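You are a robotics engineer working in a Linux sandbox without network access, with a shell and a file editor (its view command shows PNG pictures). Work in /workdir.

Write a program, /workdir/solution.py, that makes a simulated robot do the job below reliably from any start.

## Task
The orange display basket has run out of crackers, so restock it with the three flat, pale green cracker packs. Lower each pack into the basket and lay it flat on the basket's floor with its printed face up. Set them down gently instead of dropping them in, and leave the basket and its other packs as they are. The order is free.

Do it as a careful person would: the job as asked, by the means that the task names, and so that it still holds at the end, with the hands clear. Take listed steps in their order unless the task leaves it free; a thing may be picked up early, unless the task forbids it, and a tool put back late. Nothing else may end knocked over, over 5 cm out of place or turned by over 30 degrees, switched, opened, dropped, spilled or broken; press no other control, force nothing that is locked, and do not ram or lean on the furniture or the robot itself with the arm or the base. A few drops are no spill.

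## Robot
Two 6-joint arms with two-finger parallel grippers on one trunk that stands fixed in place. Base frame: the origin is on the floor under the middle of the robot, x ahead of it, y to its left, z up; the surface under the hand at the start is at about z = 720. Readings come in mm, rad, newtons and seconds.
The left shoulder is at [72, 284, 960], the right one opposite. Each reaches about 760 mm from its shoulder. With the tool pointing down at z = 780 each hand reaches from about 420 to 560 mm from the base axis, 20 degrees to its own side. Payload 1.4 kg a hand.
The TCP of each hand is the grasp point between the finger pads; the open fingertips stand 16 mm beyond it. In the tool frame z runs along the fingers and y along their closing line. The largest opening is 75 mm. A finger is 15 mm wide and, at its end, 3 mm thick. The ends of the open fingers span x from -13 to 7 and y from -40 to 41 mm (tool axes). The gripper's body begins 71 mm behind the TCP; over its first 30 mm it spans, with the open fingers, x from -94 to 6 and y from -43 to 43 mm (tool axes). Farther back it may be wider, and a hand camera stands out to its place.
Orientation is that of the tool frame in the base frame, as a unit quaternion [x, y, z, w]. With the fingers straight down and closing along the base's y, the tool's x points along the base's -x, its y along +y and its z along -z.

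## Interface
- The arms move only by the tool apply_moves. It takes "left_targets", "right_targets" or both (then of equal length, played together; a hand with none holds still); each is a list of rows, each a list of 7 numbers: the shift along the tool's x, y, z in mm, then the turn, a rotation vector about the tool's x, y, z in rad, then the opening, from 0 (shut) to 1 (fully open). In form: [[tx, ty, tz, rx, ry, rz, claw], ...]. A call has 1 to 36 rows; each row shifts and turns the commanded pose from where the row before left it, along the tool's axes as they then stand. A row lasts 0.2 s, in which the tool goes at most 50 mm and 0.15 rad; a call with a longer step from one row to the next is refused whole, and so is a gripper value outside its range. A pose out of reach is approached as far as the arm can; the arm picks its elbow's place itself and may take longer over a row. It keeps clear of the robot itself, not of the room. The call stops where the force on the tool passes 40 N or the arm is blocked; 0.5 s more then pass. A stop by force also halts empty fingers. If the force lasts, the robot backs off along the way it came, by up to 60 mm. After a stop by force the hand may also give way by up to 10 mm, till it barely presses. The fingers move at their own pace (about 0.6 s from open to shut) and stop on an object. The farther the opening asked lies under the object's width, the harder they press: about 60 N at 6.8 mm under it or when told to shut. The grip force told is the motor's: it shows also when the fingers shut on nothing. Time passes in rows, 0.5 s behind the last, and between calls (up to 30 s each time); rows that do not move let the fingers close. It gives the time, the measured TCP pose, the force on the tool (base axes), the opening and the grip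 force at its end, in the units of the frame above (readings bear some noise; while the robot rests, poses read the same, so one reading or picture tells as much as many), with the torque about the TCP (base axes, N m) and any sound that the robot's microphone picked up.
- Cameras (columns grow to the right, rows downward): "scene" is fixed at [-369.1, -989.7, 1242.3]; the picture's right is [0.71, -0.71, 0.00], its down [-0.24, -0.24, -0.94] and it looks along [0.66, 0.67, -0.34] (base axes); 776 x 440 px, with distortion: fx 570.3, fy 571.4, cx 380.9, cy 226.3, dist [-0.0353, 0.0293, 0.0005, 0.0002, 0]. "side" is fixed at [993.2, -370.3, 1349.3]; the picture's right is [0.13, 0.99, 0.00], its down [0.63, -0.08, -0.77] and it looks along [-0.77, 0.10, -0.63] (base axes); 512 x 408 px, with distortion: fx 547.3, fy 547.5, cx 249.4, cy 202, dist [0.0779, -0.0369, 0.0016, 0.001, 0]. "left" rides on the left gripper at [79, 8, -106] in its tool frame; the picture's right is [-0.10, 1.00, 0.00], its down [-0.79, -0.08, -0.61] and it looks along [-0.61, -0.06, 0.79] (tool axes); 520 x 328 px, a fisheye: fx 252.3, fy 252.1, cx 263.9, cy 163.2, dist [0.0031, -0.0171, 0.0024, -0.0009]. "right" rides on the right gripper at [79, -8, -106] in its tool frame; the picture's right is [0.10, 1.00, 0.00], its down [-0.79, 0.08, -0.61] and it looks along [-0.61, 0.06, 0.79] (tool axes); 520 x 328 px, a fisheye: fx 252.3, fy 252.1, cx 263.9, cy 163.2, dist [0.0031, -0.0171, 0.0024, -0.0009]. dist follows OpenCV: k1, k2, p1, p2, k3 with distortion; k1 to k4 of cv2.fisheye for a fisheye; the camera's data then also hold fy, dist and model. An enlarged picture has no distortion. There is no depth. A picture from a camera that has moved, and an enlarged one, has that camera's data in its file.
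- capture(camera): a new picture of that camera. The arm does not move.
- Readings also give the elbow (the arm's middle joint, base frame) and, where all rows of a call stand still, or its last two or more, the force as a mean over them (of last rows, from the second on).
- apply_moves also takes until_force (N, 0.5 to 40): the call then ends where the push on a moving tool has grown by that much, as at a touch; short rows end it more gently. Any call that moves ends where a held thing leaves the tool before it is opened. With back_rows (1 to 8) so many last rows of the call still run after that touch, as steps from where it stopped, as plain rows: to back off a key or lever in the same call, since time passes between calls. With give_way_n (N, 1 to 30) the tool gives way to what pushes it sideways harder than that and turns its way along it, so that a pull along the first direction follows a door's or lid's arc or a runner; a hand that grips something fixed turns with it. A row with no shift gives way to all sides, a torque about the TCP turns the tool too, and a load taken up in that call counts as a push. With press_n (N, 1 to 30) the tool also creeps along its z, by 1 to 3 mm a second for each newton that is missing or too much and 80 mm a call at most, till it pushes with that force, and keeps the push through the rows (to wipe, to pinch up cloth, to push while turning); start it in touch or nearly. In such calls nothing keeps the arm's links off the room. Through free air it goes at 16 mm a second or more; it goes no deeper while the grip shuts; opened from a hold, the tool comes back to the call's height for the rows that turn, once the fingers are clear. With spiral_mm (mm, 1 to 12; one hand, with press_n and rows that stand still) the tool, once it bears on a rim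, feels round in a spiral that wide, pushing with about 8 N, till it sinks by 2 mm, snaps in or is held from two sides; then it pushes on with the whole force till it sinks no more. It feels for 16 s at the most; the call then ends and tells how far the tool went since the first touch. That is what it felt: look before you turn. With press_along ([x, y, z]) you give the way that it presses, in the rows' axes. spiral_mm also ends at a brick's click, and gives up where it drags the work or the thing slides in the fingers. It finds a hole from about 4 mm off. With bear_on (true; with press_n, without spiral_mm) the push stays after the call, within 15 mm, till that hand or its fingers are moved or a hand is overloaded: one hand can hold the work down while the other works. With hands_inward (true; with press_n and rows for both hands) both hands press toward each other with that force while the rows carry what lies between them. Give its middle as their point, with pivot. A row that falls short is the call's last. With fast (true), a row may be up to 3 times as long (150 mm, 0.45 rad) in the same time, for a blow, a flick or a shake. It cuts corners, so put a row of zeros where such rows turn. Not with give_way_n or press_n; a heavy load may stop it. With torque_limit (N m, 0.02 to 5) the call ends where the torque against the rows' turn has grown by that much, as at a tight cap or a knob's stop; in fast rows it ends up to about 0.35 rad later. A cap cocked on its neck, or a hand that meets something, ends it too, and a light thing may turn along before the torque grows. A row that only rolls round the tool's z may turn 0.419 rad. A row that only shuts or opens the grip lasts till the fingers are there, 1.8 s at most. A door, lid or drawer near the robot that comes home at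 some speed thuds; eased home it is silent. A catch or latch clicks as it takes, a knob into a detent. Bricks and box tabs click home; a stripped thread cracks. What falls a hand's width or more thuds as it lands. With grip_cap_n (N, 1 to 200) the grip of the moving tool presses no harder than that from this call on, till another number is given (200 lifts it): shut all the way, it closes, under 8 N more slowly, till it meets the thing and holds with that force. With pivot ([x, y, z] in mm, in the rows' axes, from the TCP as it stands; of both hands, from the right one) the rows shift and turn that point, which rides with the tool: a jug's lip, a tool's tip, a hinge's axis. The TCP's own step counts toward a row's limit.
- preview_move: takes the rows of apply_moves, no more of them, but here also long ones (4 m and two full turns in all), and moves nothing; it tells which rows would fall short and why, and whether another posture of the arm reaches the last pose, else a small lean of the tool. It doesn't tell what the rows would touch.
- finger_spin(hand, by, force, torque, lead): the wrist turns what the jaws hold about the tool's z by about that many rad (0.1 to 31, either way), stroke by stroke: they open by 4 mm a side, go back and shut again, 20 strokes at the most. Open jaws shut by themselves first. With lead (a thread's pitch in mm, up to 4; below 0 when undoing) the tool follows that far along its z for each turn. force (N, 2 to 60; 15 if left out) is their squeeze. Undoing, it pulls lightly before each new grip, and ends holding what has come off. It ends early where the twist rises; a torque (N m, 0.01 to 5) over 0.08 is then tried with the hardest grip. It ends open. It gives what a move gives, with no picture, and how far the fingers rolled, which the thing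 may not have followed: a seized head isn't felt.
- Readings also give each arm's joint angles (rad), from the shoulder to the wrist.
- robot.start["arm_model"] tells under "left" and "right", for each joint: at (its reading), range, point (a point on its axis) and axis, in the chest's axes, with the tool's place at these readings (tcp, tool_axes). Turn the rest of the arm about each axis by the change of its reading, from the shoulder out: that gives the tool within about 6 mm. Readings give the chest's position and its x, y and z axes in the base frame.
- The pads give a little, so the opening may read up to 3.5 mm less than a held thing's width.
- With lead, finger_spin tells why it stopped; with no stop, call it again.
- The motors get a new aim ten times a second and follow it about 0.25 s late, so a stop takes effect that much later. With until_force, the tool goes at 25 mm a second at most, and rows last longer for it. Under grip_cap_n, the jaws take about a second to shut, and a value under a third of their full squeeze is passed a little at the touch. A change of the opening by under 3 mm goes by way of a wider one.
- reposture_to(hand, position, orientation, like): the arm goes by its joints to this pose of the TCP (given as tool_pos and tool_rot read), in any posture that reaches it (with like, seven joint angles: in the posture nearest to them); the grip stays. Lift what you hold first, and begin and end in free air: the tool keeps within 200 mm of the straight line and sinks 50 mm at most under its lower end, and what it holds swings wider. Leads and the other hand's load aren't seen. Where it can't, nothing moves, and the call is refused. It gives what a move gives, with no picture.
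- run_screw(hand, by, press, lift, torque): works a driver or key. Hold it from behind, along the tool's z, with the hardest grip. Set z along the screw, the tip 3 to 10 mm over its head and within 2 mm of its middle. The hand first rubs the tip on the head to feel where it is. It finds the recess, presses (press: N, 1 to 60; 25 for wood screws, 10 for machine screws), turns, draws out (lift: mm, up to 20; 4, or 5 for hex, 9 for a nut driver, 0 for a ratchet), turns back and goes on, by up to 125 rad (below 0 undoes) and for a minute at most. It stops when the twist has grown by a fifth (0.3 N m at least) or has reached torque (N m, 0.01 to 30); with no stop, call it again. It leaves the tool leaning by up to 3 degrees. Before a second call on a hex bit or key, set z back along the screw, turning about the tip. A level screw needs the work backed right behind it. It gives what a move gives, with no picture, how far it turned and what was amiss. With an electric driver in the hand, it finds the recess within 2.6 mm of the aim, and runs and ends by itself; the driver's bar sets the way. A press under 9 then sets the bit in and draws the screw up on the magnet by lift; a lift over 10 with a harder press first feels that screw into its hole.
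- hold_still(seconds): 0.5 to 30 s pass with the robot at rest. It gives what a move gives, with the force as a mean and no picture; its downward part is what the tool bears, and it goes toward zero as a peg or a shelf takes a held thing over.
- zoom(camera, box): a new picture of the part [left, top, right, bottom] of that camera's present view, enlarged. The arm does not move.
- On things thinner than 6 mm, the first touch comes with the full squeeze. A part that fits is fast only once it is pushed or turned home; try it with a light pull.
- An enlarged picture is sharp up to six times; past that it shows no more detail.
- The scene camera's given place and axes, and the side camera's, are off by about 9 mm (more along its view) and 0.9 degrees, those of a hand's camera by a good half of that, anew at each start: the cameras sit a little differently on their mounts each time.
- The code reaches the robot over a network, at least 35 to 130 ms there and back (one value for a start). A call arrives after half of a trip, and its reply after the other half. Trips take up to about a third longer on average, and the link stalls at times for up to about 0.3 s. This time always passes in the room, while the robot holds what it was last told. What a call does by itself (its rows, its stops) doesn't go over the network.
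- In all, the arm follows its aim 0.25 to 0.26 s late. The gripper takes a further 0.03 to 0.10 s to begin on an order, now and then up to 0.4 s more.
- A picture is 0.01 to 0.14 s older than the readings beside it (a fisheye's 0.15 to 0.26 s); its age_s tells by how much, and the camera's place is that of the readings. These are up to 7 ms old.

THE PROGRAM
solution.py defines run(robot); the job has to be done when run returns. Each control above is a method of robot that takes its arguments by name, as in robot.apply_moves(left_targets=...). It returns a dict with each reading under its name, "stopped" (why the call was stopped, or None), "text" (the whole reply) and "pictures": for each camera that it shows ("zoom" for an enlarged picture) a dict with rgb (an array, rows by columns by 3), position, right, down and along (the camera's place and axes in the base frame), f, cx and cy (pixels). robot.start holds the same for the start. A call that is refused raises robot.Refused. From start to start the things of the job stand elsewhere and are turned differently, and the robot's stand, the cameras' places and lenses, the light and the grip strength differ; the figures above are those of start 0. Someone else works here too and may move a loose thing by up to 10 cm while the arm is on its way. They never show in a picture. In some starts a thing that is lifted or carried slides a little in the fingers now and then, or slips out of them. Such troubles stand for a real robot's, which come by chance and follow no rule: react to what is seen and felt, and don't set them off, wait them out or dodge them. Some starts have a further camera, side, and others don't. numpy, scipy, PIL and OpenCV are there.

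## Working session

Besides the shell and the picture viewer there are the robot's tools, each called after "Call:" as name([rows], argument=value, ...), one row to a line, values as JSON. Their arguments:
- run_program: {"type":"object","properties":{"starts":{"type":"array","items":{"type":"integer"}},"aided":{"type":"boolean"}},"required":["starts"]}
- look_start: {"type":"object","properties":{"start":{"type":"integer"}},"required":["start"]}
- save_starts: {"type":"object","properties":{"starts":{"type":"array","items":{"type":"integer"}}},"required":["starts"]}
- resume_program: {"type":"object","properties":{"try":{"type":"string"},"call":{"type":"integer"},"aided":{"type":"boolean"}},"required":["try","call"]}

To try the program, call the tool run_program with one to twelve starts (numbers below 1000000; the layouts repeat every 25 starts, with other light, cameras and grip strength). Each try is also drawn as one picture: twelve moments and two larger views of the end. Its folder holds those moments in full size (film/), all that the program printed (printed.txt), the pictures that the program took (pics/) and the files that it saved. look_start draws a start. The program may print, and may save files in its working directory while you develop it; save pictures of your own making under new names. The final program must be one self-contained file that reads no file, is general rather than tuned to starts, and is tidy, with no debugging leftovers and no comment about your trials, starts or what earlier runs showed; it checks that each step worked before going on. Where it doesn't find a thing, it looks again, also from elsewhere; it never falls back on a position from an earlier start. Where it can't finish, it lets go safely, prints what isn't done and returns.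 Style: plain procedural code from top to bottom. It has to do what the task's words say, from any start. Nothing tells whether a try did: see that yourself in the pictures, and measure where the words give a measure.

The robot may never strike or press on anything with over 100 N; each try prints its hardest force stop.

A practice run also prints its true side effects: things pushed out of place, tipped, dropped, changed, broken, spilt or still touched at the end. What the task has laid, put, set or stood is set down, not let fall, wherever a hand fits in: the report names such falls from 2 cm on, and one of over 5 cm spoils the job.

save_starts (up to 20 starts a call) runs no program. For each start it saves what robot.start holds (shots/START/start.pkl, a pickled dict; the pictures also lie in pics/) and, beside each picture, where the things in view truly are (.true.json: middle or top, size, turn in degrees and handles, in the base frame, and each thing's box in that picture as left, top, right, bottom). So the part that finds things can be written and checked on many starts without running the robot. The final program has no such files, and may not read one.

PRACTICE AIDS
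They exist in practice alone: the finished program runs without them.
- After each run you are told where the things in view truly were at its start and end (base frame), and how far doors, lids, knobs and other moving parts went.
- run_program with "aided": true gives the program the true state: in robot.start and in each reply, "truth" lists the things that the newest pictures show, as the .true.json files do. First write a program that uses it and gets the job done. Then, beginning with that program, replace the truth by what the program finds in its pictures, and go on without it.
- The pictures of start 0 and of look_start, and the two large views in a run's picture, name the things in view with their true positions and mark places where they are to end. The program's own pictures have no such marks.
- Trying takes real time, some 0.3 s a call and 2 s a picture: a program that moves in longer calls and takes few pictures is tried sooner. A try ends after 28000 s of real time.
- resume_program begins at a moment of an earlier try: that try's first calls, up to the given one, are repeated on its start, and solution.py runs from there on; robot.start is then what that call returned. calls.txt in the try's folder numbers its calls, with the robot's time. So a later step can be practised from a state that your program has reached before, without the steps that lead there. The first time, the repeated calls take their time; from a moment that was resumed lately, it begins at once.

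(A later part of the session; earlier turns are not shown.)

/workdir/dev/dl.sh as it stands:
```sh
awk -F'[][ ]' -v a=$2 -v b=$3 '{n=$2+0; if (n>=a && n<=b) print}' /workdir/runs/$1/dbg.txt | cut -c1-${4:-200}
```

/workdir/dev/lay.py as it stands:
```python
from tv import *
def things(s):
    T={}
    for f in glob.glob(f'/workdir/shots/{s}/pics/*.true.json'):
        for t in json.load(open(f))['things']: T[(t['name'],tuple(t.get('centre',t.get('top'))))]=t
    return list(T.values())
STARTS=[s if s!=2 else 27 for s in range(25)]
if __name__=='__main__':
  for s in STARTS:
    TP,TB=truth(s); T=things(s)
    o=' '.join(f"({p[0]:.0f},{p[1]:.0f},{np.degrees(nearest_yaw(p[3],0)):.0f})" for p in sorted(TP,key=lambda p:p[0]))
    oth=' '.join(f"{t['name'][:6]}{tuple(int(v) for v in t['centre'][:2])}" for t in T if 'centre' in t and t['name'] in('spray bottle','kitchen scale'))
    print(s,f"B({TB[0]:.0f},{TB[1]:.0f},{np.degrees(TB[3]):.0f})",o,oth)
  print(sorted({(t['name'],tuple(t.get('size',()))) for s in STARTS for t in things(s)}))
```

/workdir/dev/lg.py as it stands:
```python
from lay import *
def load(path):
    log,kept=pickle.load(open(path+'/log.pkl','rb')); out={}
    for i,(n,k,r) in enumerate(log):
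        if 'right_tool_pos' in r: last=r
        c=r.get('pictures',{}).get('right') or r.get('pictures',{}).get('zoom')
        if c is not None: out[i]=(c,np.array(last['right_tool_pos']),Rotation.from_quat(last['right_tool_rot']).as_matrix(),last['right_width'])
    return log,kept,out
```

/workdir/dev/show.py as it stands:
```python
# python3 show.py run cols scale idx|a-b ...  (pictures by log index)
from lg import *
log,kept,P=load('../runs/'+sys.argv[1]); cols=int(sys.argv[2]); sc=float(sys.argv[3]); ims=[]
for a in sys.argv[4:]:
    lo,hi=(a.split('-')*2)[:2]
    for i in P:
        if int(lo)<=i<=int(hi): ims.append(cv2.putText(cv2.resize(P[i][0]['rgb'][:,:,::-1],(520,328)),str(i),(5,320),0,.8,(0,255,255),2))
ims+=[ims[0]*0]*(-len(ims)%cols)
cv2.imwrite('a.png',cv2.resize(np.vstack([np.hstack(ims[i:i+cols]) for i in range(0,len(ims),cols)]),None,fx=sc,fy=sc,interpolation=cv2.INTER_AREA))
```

View /workdir/runs/025_start180/film.png

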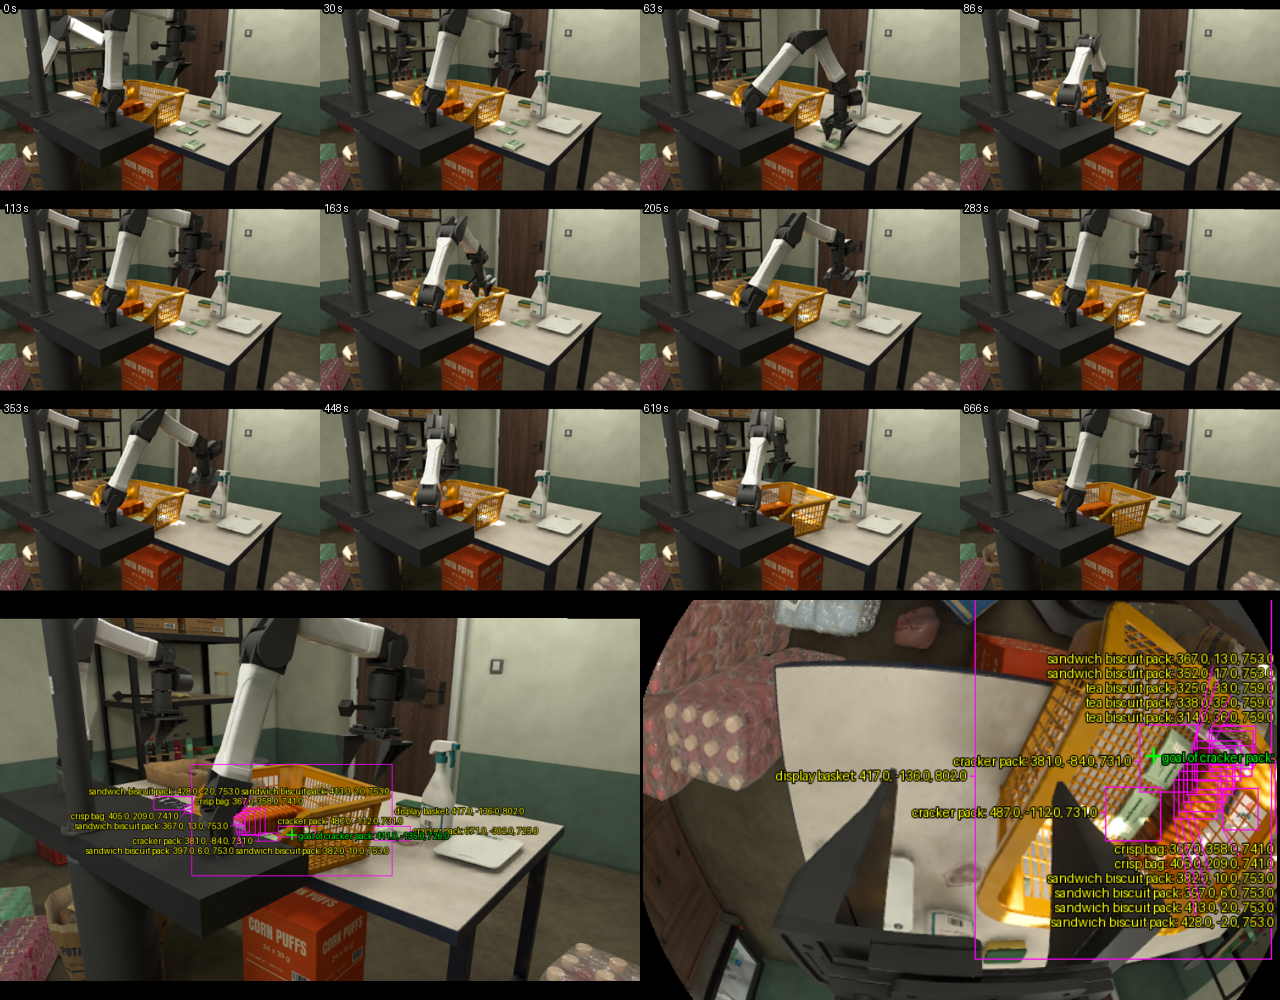

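```bash
cd /workdir && sh dev/dl.sh 025_start180 180 250 150 | grep -v ' sink '; echo ...; sh dev/dl.sh 025_start180 418 462 150; cd dev; python3 t2.py 025_start180 425-447 | tail -16 | cut -c1-170; python3 show.py 025_start180 6 0.4 186-224
```

```text
[181 209s]   home 100 [613.4 -380.2 727.5] [82.2] [-0.2 -4.8] 0.96 [51.3 -1.7 -87.9]
[184 212s]   home 48 [612.8 -378.6 729.4] [82.2] [-0. -4.4] 0.95 [22.6 1.8 -46.5]
[186 213s]   home 20 None
[191 219s]   table [692.8 -329.8 721.2] 0.96 [689.5 -330. 719.6] [-0.8 -3.3] 0.92 0.87
[193 223s]   truer [689.5 -330. 719.6] [697.9 -300. 719.6] 0.77
[193 223s] step {'pack': [689.5 -330. 720. 1.4] 'slide': 0.65 0.65 [-25. -0. 11.] [-165. -180. 0.]} False
[198 230s]   home 100 None
[203 235s]   table [692.1 -326.9 721.2] 0.99 [690.8 -330.5 719.4] [-0.5 -3.2] 0.9 0.87
[205 239s]   truer [690.8 -330.5 719.4] [696.1 -299.7 719.9] 0.76
[205 239s] step {'pack': [690.8 -330.5 720. 1.4] 'slide': 0.65 0.65 [-25. -0. 11.] [-195. -135. 0.]} False
[210 246s]   home 100 [679.5 -303.8 725.2] [79.4] [0.2 -5.5] 0.88 [83.8 29. -91.7]
[215 251s]   table [692.2 -330. 721. ] 0.96 [690.9 -331. 718.5] [-0.6 -3.2] 0.92 0.86
[215 251s] step {'pack': [679.5 -303.8 720. 1.4] 'slide': 0.29 0.65 [-10. -61. 11.] [-150. -105. 0.]} False
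[220 259s]   home 100 [683.1 -305.8 724.7] [80.5] [1.7 -5.6] 0.89 [77.9 -3.9 -94.1]
[223 262s]   home 48 [704.9 -292.4 722.2] [80.] [-0.4 -5. ] 0.79 [66.4 4.2 -42.7]
[228 268s]   table [692.7 -327.8 720.9] 0.99 [690.4 -330.6 719. ] [-0.4 -3.3] 0.91 0.87
[230 272s]   truer [690.4 -330.6 719. ] [697.7 -300. 719.3] 0.78
[230 272s] step {'pack': [690.4 -330.6 720. 1.4] 'slide': 0.25 0.65 [-10. -45. 11.] [-165. -75. 0.]} False
[235 278s]   home 100 None
[240 283s]   table [692.2 -329. 721.2] 0.96 [690.8 -330.1 719.3] [-0.6 -3.2] 0.9 0.86
[242 287s]   truer [690.8 -330.1 719.3] [691.3 -297.9 722.2] 0.8
[242 287s] step {'pack': [690.8 -330.1 720. 1.4] 'slide': -0.05 0.55 [-14. -61. 11.] [-165. -75. 0.]} False
[247 293s]   home 100 [698.8 -312.2 725.7] [83.3] [3.5 -1.5] 0.91 [68.3 18.4 -95.5]
[250 296s]   home 48 [695.4 -307.4 725.4] [83.2] [3.4 -1.6] 0.9 [23.7 4.5 -47.5]
...
[418 563s]     sink [1.4 -5. 15.5] [0.2 -7.3 10. ]
[419 563s]   home 48 [678.2 -299.7 728.8] [79.8] [0.9 -5.3] 0.81 [44.2 7.9 -60.5]
[420 565s]     sink [-3.6 -12. 33.7] [9.8 -8.5 23.4]
[421 566s]     sink [-7.1 10.7 -16.8] [2.7 2.2 6.6]
[422 566s]   home 20 [715. -287. 733.2] [98.6] [-1.6 -1. ] 0.56 [52.1 -26.1 1.2]
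[430 575s]   table [712.9 -320.5 721.9] 0.55 [723.3 -326.1 721.9] [1.7 -0. ] 0.52 1.05
[437 581s]   table [760.5 -340.2 718.4] 0.72 [744.2 -356.9 718.4] [1.4 2.9] 0.68 0.87
[439 586s]   truer [744.2 -356.9 718.4] [766.7 -324.4 721.8] 0.67
[439 586s] step {'pack': [744.2 -356.9 720. 3. ] 'slide': -0.08 0.7 [-33. -45. 11.] [-120. -45. 0.]} False
[441 590s]     sink [-37. 1.6 74.1] [5.3 -2.6 10.9]
[442 591s]     sink [-27.6 3.2 21.8] [-0.5 -1.2 6.7]
[443 592s]     sink [-0.6 -2. 15.8] [-1.1 -3.2 22.5]
[444 592s]   home 100 None
[460 610s] STUCK 1 of the packs can't be found
       [-1.5,  2.1],
       [ 0. ,  3.1],
       [-1.5,  1.4],
       [ 0. ,  3.1],
       [-2.1,  2.1]]), 'tried': [], 'zeros': array([ 1.6,  0.2, -0.2])} [ 90.   13.7 -13.7]
427 6 [ 430. -440.  970.] [-1.8 -1.2  2.1] [-19.8  30.   68.   74.   87.1 -19.6] [-0.1 -0.5  0.2  0.1  0.2 -0.3] [-4.1 -0.1 -0.5]
431 9 [ 230. -420.  975.] [ 4.   0.1 -0.4] [-27.5  -1.1 108.1  78.1  92.6 -27.4] [ 0.4  0.7 -0.7 -0.1 -0.2  0.4] [ 3.2 -0.7  0.5]
434 9 [ 330. -560.  970.] [1.3 1.3 2.4] [-43.2  27.8  71.5  75.1  89.1  -8.8] [ 0.3 -0.6  0.2 -0.2  0.2 -0.2] [-3.2  4.3 -2.9]
438 14 [ 605.2 -376.3  935. ] [ 2.8 -1.4 13.1] [-8.5 58.4 28.8 67.3 86.3 -7.6] [-0.  -2.4  2.  -1.8  0.2  0.2] [-13.7   1.8  -3.7]
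440 5 [ 536.9 -384.9  935. ] [ -1.2  -0.5 -11.3] [-11.   21.9  95.1  23.1  86.   -4.8] [-0.1  2.  -1.4  1.8 -0.2 -0.7] [ 9.7 -1.9  1.2]
441 4 [ 569.5 -386.9  909. ] [ 5.3 -2.6 10.9] [-10.5  30.3  88.8  20.9  86.3  -4.4] [-0.2 -0.4 -1.2  0.3 -0.4 -0.6] [3.7 0.1 2. ]
442 4 [ 584.7 -386.7  860.9] [-0.5 -1.2  6.7] [-10.1  37.   89.6  13.4  86.5  -4.1] [-0.3 -0.9 -0.1  0.8 -0.5 -0.7] [-5.4  0.   1.3]
443 3 [ 612.3 -389.9  839.1] [-1.1 -3.2 22.5] [-9.9 44.8 81.4 13.8 86.7 -4. ] [-0.3 -2.6 -0.3  2.1  0.1 -0.7] [-7.7  0.3  6.4]
445 5 [ 612.3 -389.9  935. ] [ -1.4  -0.2 -10.5] [-9.9 39.4 68.3 32.4 86.7 -4. ] [-0.   0.9  0.5 -0.2  0.1 -0.5] [-2.7 -1.  -3.3]
446 13 [ 320. -440.  985.] [ 2.8  1.4 -1.3] [-24.7  13.8  88.   78.2  90.  -24.7] [ 0.2  0.6 -0.5  0.1 -0.3  0.2] [ 4.4 -0.7  2.2]
```

View /workdir/dev/a.png

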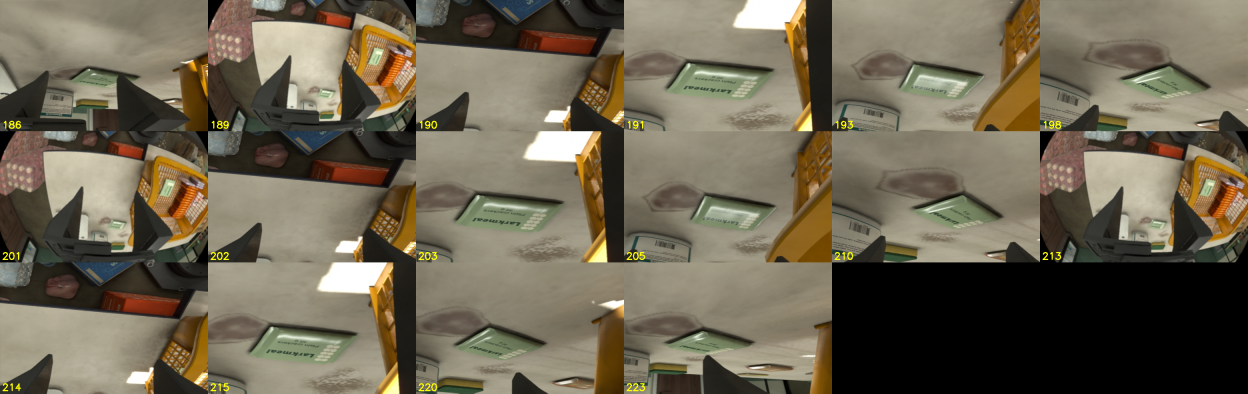

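```bash
cd /workdir && wc -l src/*.py && cat src/p1_geometry.py src/p2_vision.py
```

```text
  209 src/p1_geometry.py
  307 src/p2_vision.py
  222 src/p3_planning.py
  150 src/p4_motion.py
  314 src/p5_job.py
 1202 total
"""Restock the orange display basket with the three pale green cracker packs.

The right hand does the work and finds everything with its own camera; the left hand is parked.
Lengths are in mm and angles in rad. The place of a thing is [x, y, z of its underside, yaw].
"""
import itertools

import cv2
import numpy as np
from scipy.ndimage import distance_transform_edt, map_coordinates
from scipy.optimize import least_squares
from scipy.spatial.transform import Rotation

TABLE_Z = 720.0
PACK_COUNT = 3
PACK_HALF = np.array([46.0, 34.0])
PACK_THICK = 11.0

BASKET_HALF = np.array([184.0, 147.0])      # inside of the walls, at their foot
BASKET_FLARE = 0.118                        # the walls lean out by this much for each mm of height
BASKET_CORNER = 28.0
BASKET_LIP = 27.0
BASKET_HEIGHT = 165.0
FLOOR_HALF = np.array([176.0, 125.0])       # the flat mesh floor
FLOOR_Z = TABLE_Z + 6.0
STOCK_HEIGHTS = (61.0, 73.0)                # tops of the upright red and lilac packs

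OPENING = 75.0
TIP = 16.0                                  # the fingertips stand this far beyond the TCP
TIP_CORNERS = np.array([[4.0, -38.7, TIP], [4.0, 38.7, TIP]])
TIP_OUTLINE = np.array([[4.0, 0.0, TIP], [-8.0, 0.0, TIP]])
WRIST_MOTOR = (64.0, 45.0)                  # a ball round it: how far outward of the wrist, and its radius
WRIST_PITCH = 1.41                          # bent farther down than this, the wrist doesn't follow well
UP = np.array([0.0, 0.0, 1.0])

GRIP_FORCE = 55.0
CARRY_Z = 935.0                             # the hand and its load pass over the basket's rim at this height
LEANS = (0.0, 0.1, 0.2, 0.3, 0.4, 0.5)      # of the hand that holds a level pack

# Ways to set the fingertips on a pack to slide it: the hand's lean and how far it is ahead of the pack's middle,
# then its opening and how far it is to the side. Far to the side, only one fingertip bears on the pack.
SLIDE_LEANS = [(0.3, 0), (0.45, 0), (0.55, 0), (0.1, 0), (0.55, -14), (0.65, -10), (0.65, -18), (0.65, -25),
               (0.7, -18), (0.7, -25), (0.7, -33)]
SLIDE_SIDES = [(30, 0), (OPENING, -45), (OPENING, 45), (OPENING, -61), (OPENING, 61)]
SLIDE_SWINGS = (0, 0.3, -0.3, 0.7, -0.7, 1.1, 1.5)
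SAFE_CORNER = np.array([460.0, -540.0])     # nothing is slid past this toward the table's edges

ROOM_CELL = 4.0                             # the grid on which clearances are reckoned
ROOM_CORNER = np.array([120.0, -720.0, TABLE_Z])
ROOM_CELLS = np.array([185, 230, 60])

# Poses to look from, as x, y, z, heading and lean of the hand; later ones serve when earlier ones don't.
TABLE_VIEWS = [(320, -440, 985, 0.0, 0.0), (430, -440, 970, 0.0, 0.15), (230, -420, 975, 0.0, -0.1),
               (330, -560, 970, -0.6, 0.1), (530, -380, 945, 0.0, 0.35)]
BASKET_VIEWS = [(390, -100, 975, 0.0, 0.1), (300, -100, 980, 0.0, 0.0), (450, -200, 950, 1.3, 0.1),
                (330, 0, 960, 0.6, 0.2)]
LEFT_REST = np.array([300.0, 300.0, 970.0])


# ---------------------------------------------------------------- geometry

def turn(vector):
    return cv2.Rodrigues(np.asarray(vector, float))[0]


def turn_vector(matrix):
    return Rotation.from_matrix(matrix).as_rotvec()


def yawed(angle):
    return turn(UP * angle)


def unit(vectors):
    return vectors / np.maximum(np.linalg.norm(vectors, axis=-1, keepdims=True), 1e-9)


def nearest_yaw(yaw, like):
    """A pack has the same outline after half a turn: give the yaw that is nearest to like."""
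    return like + (yaw - like + np.pi / 2) % np.pi - np.pi / 2


def hand_axes(heading, lean=0.0):
    """Tool axes with a level closing line and the fingers leaning from straight down toward heading."""
    return yawed(heading) @ turn([0, -lean, 0]) @ np.diag([-1.0, 1.0, -1.0])


def heading_of(axes):
    return np.arctan2(-axes[0, 1], axes[1, 1])


def along_fingers(axes):
    """The way back along the fingers, for each mm of height."""
    return axes[:, 2] / axes[2, 2]


def to_base(place, points):
    return np.asarray(points) @ yawed(place[3]).T + place[:3]


def to_local(place, points):
    return (np.asarray(points) - place[:3]) @ yawed(place[3])


def places_in_base(frame, places):
    places = np.reshape(places, (-1, 4))
    return np.column_stack([to_base(frame, places[:, :3]), places[:, 3] + frame[3]])


def distance(place, other):
    return np.linalg.norm(place[:2] - other[:2])


def grid(*values):
    return np.array(list(itertools.product(*values)), float)


def along_loop(corners, spacing):
    """Evenly spaced points on a closed polygon, and its direction at each."""
    sides = np.roll(corners, -1, axis=0) - corners
    ends = np.cumsum(np.linalg.norm(sides, axis=1))
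    walked = np.arange(spacing / 2, ends[-1], spacing)
    side = np.searchsorted(ends, walked)
    tangents = unit(sides)[side]
    return (corners + sides)[side] - tangents * (ends[side] - walked)[:, None], tangents


# ---------------------------------------------------------------- shapes

PACK_HULL = np.vstack([grid([-46, 46], [-33.5, 33.5], [5.5]),
                       grid([-38, 38], [-33, 33], [3, 8]),
                       grid([-36, 36], [-30.5, 30.5], [0, PACK_THICK])])

MESH_WINDOWS = np.array(
    [[[side * (BASKET_HALF[0] + BASKET_FLARE * z), y, z] for y, z in [(-77, 25), (95, 25), (101, 140), (-83, 140)]]
     for side in (-1, 1)]
    + [[[x, side * (BASKET_HALF[1] + BASKET_FLARE * z), z] for x, z in [(-148, 10), (148, 10), (151, top), (-151, top)]]
       for side, top in [(-1, 73), (1, 140)]]
    + [[[x, y, FLOOR_Z - TABLE_Z] for x, y in [(177, 128), (-177, 128), (-177, -137), (177, -137)]]])


def basket_foot(spacing):
    """Points round the foot of the wall, the outward direction and the wall's height at each."""
    corners = [[*((BASKET_HALF - BASKET_CORNER) * np.sign([np.cos(a), np.sin(a)])
                  + BASKET_CORNER * np.array([np.cos(a), np.sin(a)])), 0.0]
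               for a in np.radians(np.arange(2.5, 360, 5))]
    foot, tangents = along_loop(np.array(corners), spacing)
    heights = np.interp(foot[:, 1], [-147, -135, -109, -76], [75, 115, 149, BASKET_HEIGHT])
    return foot, np.cross(tangents, UP), heights[:, None]


def basket_edges():
    """Borders of the basket's solid parts: points, tangents and the direction to the open side."""
    foot, outward, heights = basket_foot(10)
    inner = foot + heights * (UP + BASKET_FLARE * outward)
    tangents = unit(np.roll(inner, -1, axis=0) - np.roll(inner, 1, axis=0))
    edges = [(inner, tangents, -outward), (inner + BASKET_LIP * outward - 3 * UP, tangents, outward)]
    for window in MESH_WINDOWS:
        points, tangents = along_loop(window, 12)
        inward = window.mean(axis=0) - points
        edges.append((points, tangents, unit(inward - tangents * np.sum(inward * tangents, axis=1, keepdims=True))))
    return [np.vstack(part) for part in zip(*edges)]


def basket_patches():
    """Small quadrilaterals that make up the basket's solid parts."""
    foot, outward, heights = basket_foot(12)
    wall = UP + BASKET_FLARE * outward
    sill, lintel = heights / 2, heights / 2
    for window in MESH_WINDOWS[:4]:
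        beside = np.linalg.norm(foot - window[:2].mean(axis=0), axis=1) < np.linalg.norm(window[1] - window[0]) / 2
        sill[beside], lintel[beside] = window[:, 2].min(), window[:, 2].max()
    mesh = np.clip(foot, MESH_WINDOWS[4].min(axis=0), MESH_WINDOWS[4].max(axis=0))
    rim = foot + heights * wall
    lip = rim + BASKET_LIP * outward - 3 * UP
    strips = [(mesh, foot), (foot, foot + sill * wall), (foot + lintel * wall, rim), (rim, lip)]
    return np.vstack([np.stack([a, np.roll(a, 1, axis=0), np.roll(b, 1, axis=0), b], axis=1) for a, b in strips])


def pack_edges(eye):
    """A pack's outline as seen from eye: points, tangents and the outward direction."""
    ahead = unit(-eye)
    across = np.linalg.svd(ahead[None])[2][1:]
    flat = (PACK_HULL - eye) @ across.T / ((PACK_HULL - eye) @ ahead)[:, None]
    outline = PACK_HULL[cv2.convexHull(np.float32(flat * 1000), returnPoints=False).ravel()]
    points, tangents = along_loop(outline, 3)
    return points, tangents, unit(points - UP * PACK_THICK / 2)


def finger_solids(width):
    """Convex pieces of the fingers and their rail, in the tool frame."""
    solids = [grid([-92, -8], [y, y + 15], [-59, -100]) for y in range(-60, 60, 15)]
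    for side in (-1, 1):
        cuts = [grid(x, [side * width / 2, side * (width / 2 + thick)], z) for x, thick, z in
                [([-8, 4], 2.5, [TIP]), ([-20, 7], 5, [3]), ([-35, 7], 9, [-17]), ([-70, 7], 20, [-47, -60])]]
        solids += [np.vstack(pair) for pair in zip(cuts, cuts[1:])]
    return solids


def hand_balls():
    """Balls (x, y, z, radius) that cover the open hand, in the tool frame."""
    depths = np.linspace(TIP, -47, 8)
    backs = np.interp(depths, [-47, -17, 0, TIP], [-70, -35, -20, -8])
    sides = OPENING / 2 + np.interp(depths, [-47, -17, 0, TIP], [20, 9, 5, 2.5])
    fingers = [grid([back, back / 2, 5], [-side, side], [z], [0]) for back, side, z in zip(backs, sides, depths)]
    rail = grid(np.linspace(-92, 4, 5), np.linspace(-58, 58, 6), [-50, -66], [0])
    body = grid([-44], [0], np.arange(-100, -250, -28), [35])
    camera = [[30, -4, -105, 14], [58, -8, -112, 14], [87, -8, -116, 22]]
    return np.vstack([*fingers, rail, body, camera])
# ---------------------------------------------------------------- pictures

def project(view, points):
    """Pixels at which points of the base frame show."""
    local = (np.asarray(points) - view["position"]) @ np.array([view["right"], view["down"], view["along"]]).T
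    if view.get("model") == "fisheye":
        radius = np.maximum(np.hypot(local[..., 0], local[..., 1]), 1e-9)
        angle = np.minimum(np.arctan2(radius, local[..., 2]), 1.5)
        scale = angle * np.polyval([*view["dist"][::-1], 1.0], angle ** 2) / radius
    else:
        scale = 1 / np.maximum(local[..., 2], 1.0)
    return local[..., :2] * scale[..., None] * [view["f"], view.get("fy", view["f"])] + [view["cx"], view["cy"]]


def sample(image, pixels):
    return map_coordinates(image, [pixels[..., 1], pixels[..., 0]], order=1, output=np.float32)


def in_sight(view, pixels):
    return sample(view["clear"], pixels) > 0.99


def disc(size):
    return cv2.getStructuringElement(cv2.MORPH_ELLIPSE, (size, size))


def ramp(values, zero, one):
    return np.clip((values - zero) / (one - zero), 0, 1)


def table_gains(rgb):
    """Gains that make the table, the largest pale surface in the picture, a neutral grey."""
    colours = rgb.reshape(-1, 3).astype(float)
    high, low = colours.max(axis=1), colours.min(axis=1)
    pale = (high > 0.7 * np.percentile(high, 85)) & (high < 252) & (low > 0.7 * high)
    if pale.sum() < 500:
        return np.ones(3)
    tint = np.median(colours[pale] / colours[pale, 1:2], axis=0)
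    return tint.max() / tint


def make_view(picture, hand):
    """A hand picture with balanced colours, its true place on the hand and a mask of what the hand leaves clear."""
    tcp, axes = hand["tcp"], hand["axes"]
    view = dict(picture, tcp=tcp, position=picture["position"] + axes @ hand["mount_shift"])
    ceiling = np.where(picture["rgb"].max(axis=2, keepdims=True) < 250, np.inf, 255)  # glare stays white
    view["colour"] = cv2.GaussianBlur(np.float32(np.minimum(picture["rgb"] * hand["gains"], ceiling)), (0, 0), 0.8)
    clear = np.ones(picture["rgb"].shape[:2], np.uint8)
    if view.get("model") == "fisheye":
        rows, columns = np.indices(clear.shape)
        clear[np.hypot(columns - view["cx"], rows - view["cy"]) > 1.02 * view["f"]] = 0
    for solid in [*finger_solids(hand["width"]), *hand["held"]]:
        cv2.fillConvexPoly(clear, cv2.convexHull(np.int32(project(view, tcp + solid @ axes.T))), 0)
    view["clear"] = cv2.erode(clear, disc(7))
    red, green, blue = cv2.split(view["colour"])
    over_red, over_blue = (green - red) / (green + 10), (green - blue) / (green + 10)
    view["green"] = (ramp(np.minimum(over_red, 0.02 + 1.4 * over_blue), 0.01, 0.12)
                     * ramp(np.maximum(over_red, over_blue), 0.55, 0.4) * ramp(green, 35, 60))
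    return view


def warm_colours(view):
    """How much each pixel is the yellow orange of the basket, and how much a red orange."""
    red, green, blue = cv2.split(view["colour"])
    hue = (green - blue) / np.maximum(red - blue, 1)
    strong = ramp((red - blue) / (red + 10), 0.3, 0.7) * ramp(red, 35, 65)
    return strong * ramp(hue, 0.44, 0.52) * ramp(hue, 1.15, 1.05), strong * ramp(hue, 0.47, 0.41)


def solid_orange(view):
    return cv2.morphologyEx(warm_colours(view)[0], cv2.MORPH_OPEN, disc(7))


def view_in_frame(view, origin, axes):
    """The same view, told in a frame with that origin and those axes."""
    points = {key: (view[key] - origin) @ axes for key in ("tcp", "position")}
    return dict(view, **points, **{key: view[key] @ axes for key in ("right", "down", "along")})


def with_bleached_packs(view):
    """On the basket's mesh, a solid white patch is part of a pack in sunlight. The view is in the basket's frame."""
    white = np.float32(view["rgb"].min(axis=2) > max(0.8 * view["rgb"].max(), 140))
    size = int(11 * view["f"] / (-view["position"] @ view["along"])) * 2 + 1
    solid = cv2.morphologyEx(cv2.morphologyEx(np.maximum(white, view["green"]), cv2.MORPH_OPEN, disc(3)), cv2.MORPH_OPEN, disc(size))
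    return dict(view, green=np.maximum(view["green"], solid))


def mount_shift_from(pictures, tcp, axes):
    """How far the camera sits off its given place (tool axes), or None if the open fingertips aren't clear.

    The pictures are enlarged ones from different places, so that only the fingers are dark in all of them.
    """
    picture = pictures[-1]
    light = cv2.GaussianBlur(np.float32(np.max([each["rgb"] for each in pictures], axis=(0, 3))), (0, 0), 0.8)
    rays = []
    for corner in TIP_CORNERS:
        left, top = np.int32(project(picture, tcp + axes @ corner)) - 50
        window = light[top:top + 150, left:left + 100]
        finger, behind = np.percentile(window[-50:], 15), np.median(window[:50])
        dark = cv2.morphologyEx(np.uint8(window < 0.55 * finger + 0.45 * behind), cv2.MORPH_OPEN, disc(3))
        labels = cv2.connectedComponents(dark)[1]
        rows, columns = np.nonzero(labels == np.bincount(labels[-1], dark[-1]).argmax())
        if rows.min() == 0 or np.ptp(columns[rows <= rows.min() + 8]) > 24:
            return None
        column, row = left + columns[rows <= rows.min() + 2].mean(), top + rows.min() - 0.5
        ray = (picture["along"] * picture["f"] + picture["right"] * (column - picture["cx"])
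               + picture["down"] * (row - picture["cy"]))
        rays.append(unit(ray @ axes))
    across = [np.eye(3) - np.outer(ray, ray) for ray in rays]
    eye = np.linalg.solve(sum(across), sum(a @ corner for a, corner in zip(across, TIP_CORNERS)))
    shift = eye - (picture["position"] - tcp) @ axes
    misses = np.linalg.norm(across[0] @ (eye - TIP_CORNERS[0]))
    return shift if misses < 1.2 and np.linalg.norm(shift) < 25 else None


# ---------------------------------------------------------------- finding things

def shown_at(view, place, tilt, points):
    """Pixels of a thing's own points, when it seems tilted about the TCP by that turn."""
    return project(view, (to_base(place, points) - view["tcp"]) @ turn(tilt).T + view["tcp"])


def edge_normals(at, further, outside):
    normals = unit(further - at)[:, ::-1] * [1, -1]
    return normals * np.sign(np.sum(normals * (outside - at), axis=1, keepdims=True))


def fit_shape(view, image, edges_of, guess, reaches, height_doubt=6.0, tilt_doubt=0.04):
    """Pull a shape's edges onto the steps in image, searching as many mm to each side as reaches lists.

    Gives the place, the tilt (a turn about the TCP by which the thing seems off level; for a level
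    thing it is the error of the hand's reading), and the shares of the edges that are seen and matched.
    """
    def pixels(state, points):
        return shown_at(view, state[:4], [*state[4:], 0], points)

    prior = np.array([*guess[:4], 0.0, 0.0])
    doubt = np.array([40, 40, height_doubt, 0.4, tilt_doubt, tilt_doubt])
    state = prior
    for reach in reaches:
        eye = to_local(state, (view["position"] - view["tcp"]) @ turn([*state[4:], 0]) + view["tcp"])
        points, tangents, outward = edges_of(eye, lambda local: pixels(state, local))
        at = pixels(state, points)
        normals = edge_normals(at, pixels(state, points + tangents), pixels(state, points + outward))
        scale = view["f"] / np.median(np.linalg.norm(points - eye, axis=1))
        span = max(reach * scale, 3.0)
        offsets = np.arange(-span, span + 0.1, 0.25)
        probes = at[:, None] + offsets[:, None] * normals[:, None]
        before, after = probes - 2 * normals[:, None], probes + 2 * normals[:, None]
        steps = (sample(image, before) - sample(image, after)) * in_sight(view, before) * in_sight(view, after)
        best = np.argmax(steps * (1 - 0.4 * (offsets / span) ** 2), axis=1)
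        strength = steps[np.arange(len(at)), best]
        weights = np.maximum(steps - 0.6 * strength[:, None], 0) * (np.abs(offsets - offsets[best, None]) < 4) + 1e-9
        found = at + normals * (weights @ offsets / weights.sum(axis=1))[:, None]
        seen = in_sight(view, at - 3 * normals) & in_sight(view, at + 3 * normals)
        used = seen & (strength > 0.25)
        noise = max(0.15 * span, 0.8)

        def misses(change):
            return np.sum((pixels(prior + change * doubt, points) - found) * normals, axis=1)[used] / noise

        def cost(change):
            miss = misses(change)
            return np.concatenate([0.6 * np.sign(miss) * np.sqrt(np.log1p(miss ** 2)), change])

        change = least_squares(cost, (state - prior) / doubt, method="lm", max_nfev=150).x
        state = prior + change * doubt
    matched = np.sum(np.abs(misses(change)) < 2)
    return {"place": state[:4], "tilt": np.array([*state[4:], 0.0]), "seen": seen.mean(), "matched": matched / len(at)}


def fit_pack(view, guess, share=0.4, **doubts):
    """The pack near guess, or None if the picture doesn't bear out that share of its outline."""
    fit = fit_shape(view, view["green"], lambda eye, _: pack_edges(eye), guess, (14, 8, 4, 3), **doubts)
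    face = shown_at(view, fit["place"], fit["tilt"], grid(range(-40, 41, 4), range(-28, 29, 4), [PACK_THICK]))
    red, green, _ = [np.median(sample(plane, face)) for plane in cv2.split(view["colour"])]
    pale = red >= 0.7 * green
    fit['pale'] = red / (green + 1e-6)  # DEV
    return fit if pale and fit["matched"] > share * max(1, 1.5 * fit["seen"]) else None


def find_packs(view, low, high, level, **doubts):
    """All packs that the view shows lying flat between two corners, at about that height."""
    cell = 4.0
    xs, ys = np.meshgrid(np.arange(low[0], high[0], cell), np.arange(low[1], high[1], cell))
    pixels = project(view, np.stack([xs, ys, np.full_like(xs, level + 8)], axis=-1))
    green = sample(view["green"], pixels) * in_sight(view, pixels)
    reach = np.arange(-20, 21) * cell
    around = grid(reach, reach, [0])[:, [1, 0, 2]]
    yaws = np.radians(np.arange(0, 180, 10))
    scores = []
    for yaw in yaws:
        outside = np.max(np.abs((around @ yawed(yaw))[:, :2]) - PACK_HALF, axis=1).reshape(len(reach), -1)
        inside, ring = (outside < 0) * (1.0 + (outside > -12)), (outside > 3) & (outside < 15)
        scores.append(cv2.filter2D(green, -1, np.float32(inside / inside.sum() - ring / ring.sum())))
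    score, which = np.max(scores, axis=0), np.argmax(scores, axis=0)
    packs = []
    for _ in range(8):
        peak = np.unravel_index(score.argmax(), score.shape)
        if score[peak] < 0.3:
            break
        away = np.hypot(xs - xs[peak], ys - ys[peak])
        score[away < 58] = 0
        fits = []
        for turned in (which[peak], which[peak] - len(yaws) // 2):  # its long and short sides are easily mixed up
            best = np.argmax(np.where(away < 20, scores[turned], -1))
            fits.append(fit_pack(view, [xs.flat[best], ys.flat[best], level, yaws[turned]], **doubts))
        packs += sorted(filter(None, fits), key=lambda fit: -fit["matched"])[:1]
    return distinct(packs)


def distinct(packs):
    """Keep the best sighting of each pack."""
    kept = []
    for pack in sorted(packs, key=lambda fit: -fit["matched"]):
        if all(distance(pack["place"], other["place"]) > 50 for other in kept):
            kept.append(pack)
    return kept


def mean_places(packs):
    """The place of each pack, as the mean of its sightings."""
    places = []
    for best in distinct(packs):
        sightings = [fit["place"][:3] for fit in packs if distance(fit["place"], best["place"]) < 25]
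        places.append(np.array([*np.mean(sightings, axis=0), best["place"][3]]))
    return places


def fit_basket(view, guess):
    """The basket near guess, or None if the picture doesn't bear it out."""
    orange = solid_orange(view)
    patches = basket_patches()
    points, tangents, outward = basket_edges()

    def drawn(pixels):
        solid = np.zeros_like(view["clear"])
        for patch in np.int32(np.round(pixels(patches))):
            cv2.fillConvexPoly(solid, patch, 1)
        return solid

    def open_edges(_, pixels):
        solid, at = drawn(pixels), pixels(points)
        normals = edge_normals(at, pixels(points + tangents), pixels(points + outward))
        is_open = sample(solid, at + 4 * normals) + sample(solid, at + 9 * normals) < 0.5
        return points[is_open], tangents[is_open], outward[is_open]

    fit = fit_shape(view, orange, open_edges, [*guess[:2], TABLE_Z, guess[3]], (30, 22, 14, 9, 7))
    solid = drawn(lambda local: shown_at(view, fit["place"], fit["tilt"], local)) * view["clear"]
    fit["overlap"] = np.sum(solid * orange) / (np.sum(np.maximum(solid, orange * view["clear"])) + 1)
    return fit if fit["overlap"] > 0.4 and fit["matched"] > max(0.1, 0.4 * fit["seen"]) else None


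def find_basket(view):
    """Search the whole table for the basket's lip, then fit the likeliest places."""
    orange = cv2.GaussianBlur(solid_orange(view) * view["clear"], (0, 0), 7)
    foot, outward, heights = basket_foot(36)
    lip = foot + heights * (UP + BASKET_FLARE * outward) + outward * BASKET_LIP / 2
    rings = np.stack([lip, lip + 45 * outward, foot * 0.7])
    centres = grid(np.arange(300, 720, 20), np.arange(-360, 260, 20), [TABLE_Z])
    guesses = []
    for yaw in np.radians(np.arange(0, 360, 6)):
        on, beyond, within = sample(orange, project(view, centres[:, None, None] + rings @ yawed(yaw).T)).sum(axis=2).T
        score = on - beyond - 0.5 * within
        guesses.append((score.max(), [*centres[score.argmax()], yaw]))
    peaks = [guess for i, guess in enumerate(guesses) if guesses[i - 1][0] <= guess[0] >= guesses[(i + 1) % len(guesses)][0]]
    fits = [fit_basket(view, place) for _, place in sorted(peaks, reverse=True)[:6]]
    return max(filter(None, fits), key=lambda fit: fit["overlap"], default=None)


def stock_signs(view, points):
    """For each point: whether it is in sight, and whether it shows red, lilac, a cool grey or glare."""
    pixels = project(view, points)
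    planes = [*cv2.split(view["colour"]), view["rgb"][..., 1]]
    red, green, blue, light = [cv2.GaussianBlur(sample(plane, pixels), (0, 0), 1.5) for plane in planes]
    glare = light > max(0.88 * planes[-1].max(), 190)
    is_red = (red - blue > 0.45 * red) & (green - blue < 0.5 * (red - blue))
    signs = np.array([np.ones_like(glare), is_red, (blue > green) & ~glare, blue > 0.9 * green - 1, glare])
    return signs & in_sight(view, pixels)


def large_blobs(mask):
    _, labels, blobs, _ = cv2.connectedComponentsWithStats(cv2.dilate(mask, disc(17)))
    return mask * (blobs[labels, cv2.CC_STAT_AREA] > 2500)


def find_stock(views, glare_reach):
    """Top points of the red and the lilac packs in the basket, from views in the basket's frame.

    Sunlight bleaches them, so glare that adjoins them counts as more of them, for up to glare_reach.
    """
    xs, ys = np.meshgrid(np.arange(-184.0, 185, 2), np.arange(-146.0, 147, 2))
    red_tops, lilac_tops, feet = [
        np.stack([stock_signs(view, np.stack([xs, ys, np.full_like(xs, height - 3)], axis=-1))
                  for view in views], axis=1) for height in (*STOCK_HEIGHTS, 25)]
    standing = ~feet[0] | feet[1:].any(axis=0)

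    def shown(signs, seen, share, size):
        mask = cv2.morphologyEx(np.uint8(np.sum(signs & standing, axis=0) > share * seen.sum(axis=0)), cv2.MORPH_CLOSE, disc(3))
        return cv2.morphologyEx(mask, cv2.MORPH_OPEN, disc(size))

    red, lilac = shown(red_tops[1], red_tops[0], 0.3, 7), shown(lilac_tops[2], lilac_tops[0], 0.3, 3)
    beside = distance_transform_edt(large_blobs(red) == 0, 2) < glare_reach
    lilac |= shown(lilac_tops[2] | lilac_tops[4], lilac_tops[0], 0.6, 3) & beside
    lilac = cv2.dilate(lilac, np.ones((1, 11), np.uint8))  # their thin sealed ends hardly show
    taken = cv2.morphologyEx(large_blobs(red | lilac), cv2.MORPH_CLOSE, np.ones((31, 1), np.uint8)) > 0
    return np.column_stack([xs[taken], ys[taken], np.take(STOCK_HEIGHTS, lilac[taken])])
```

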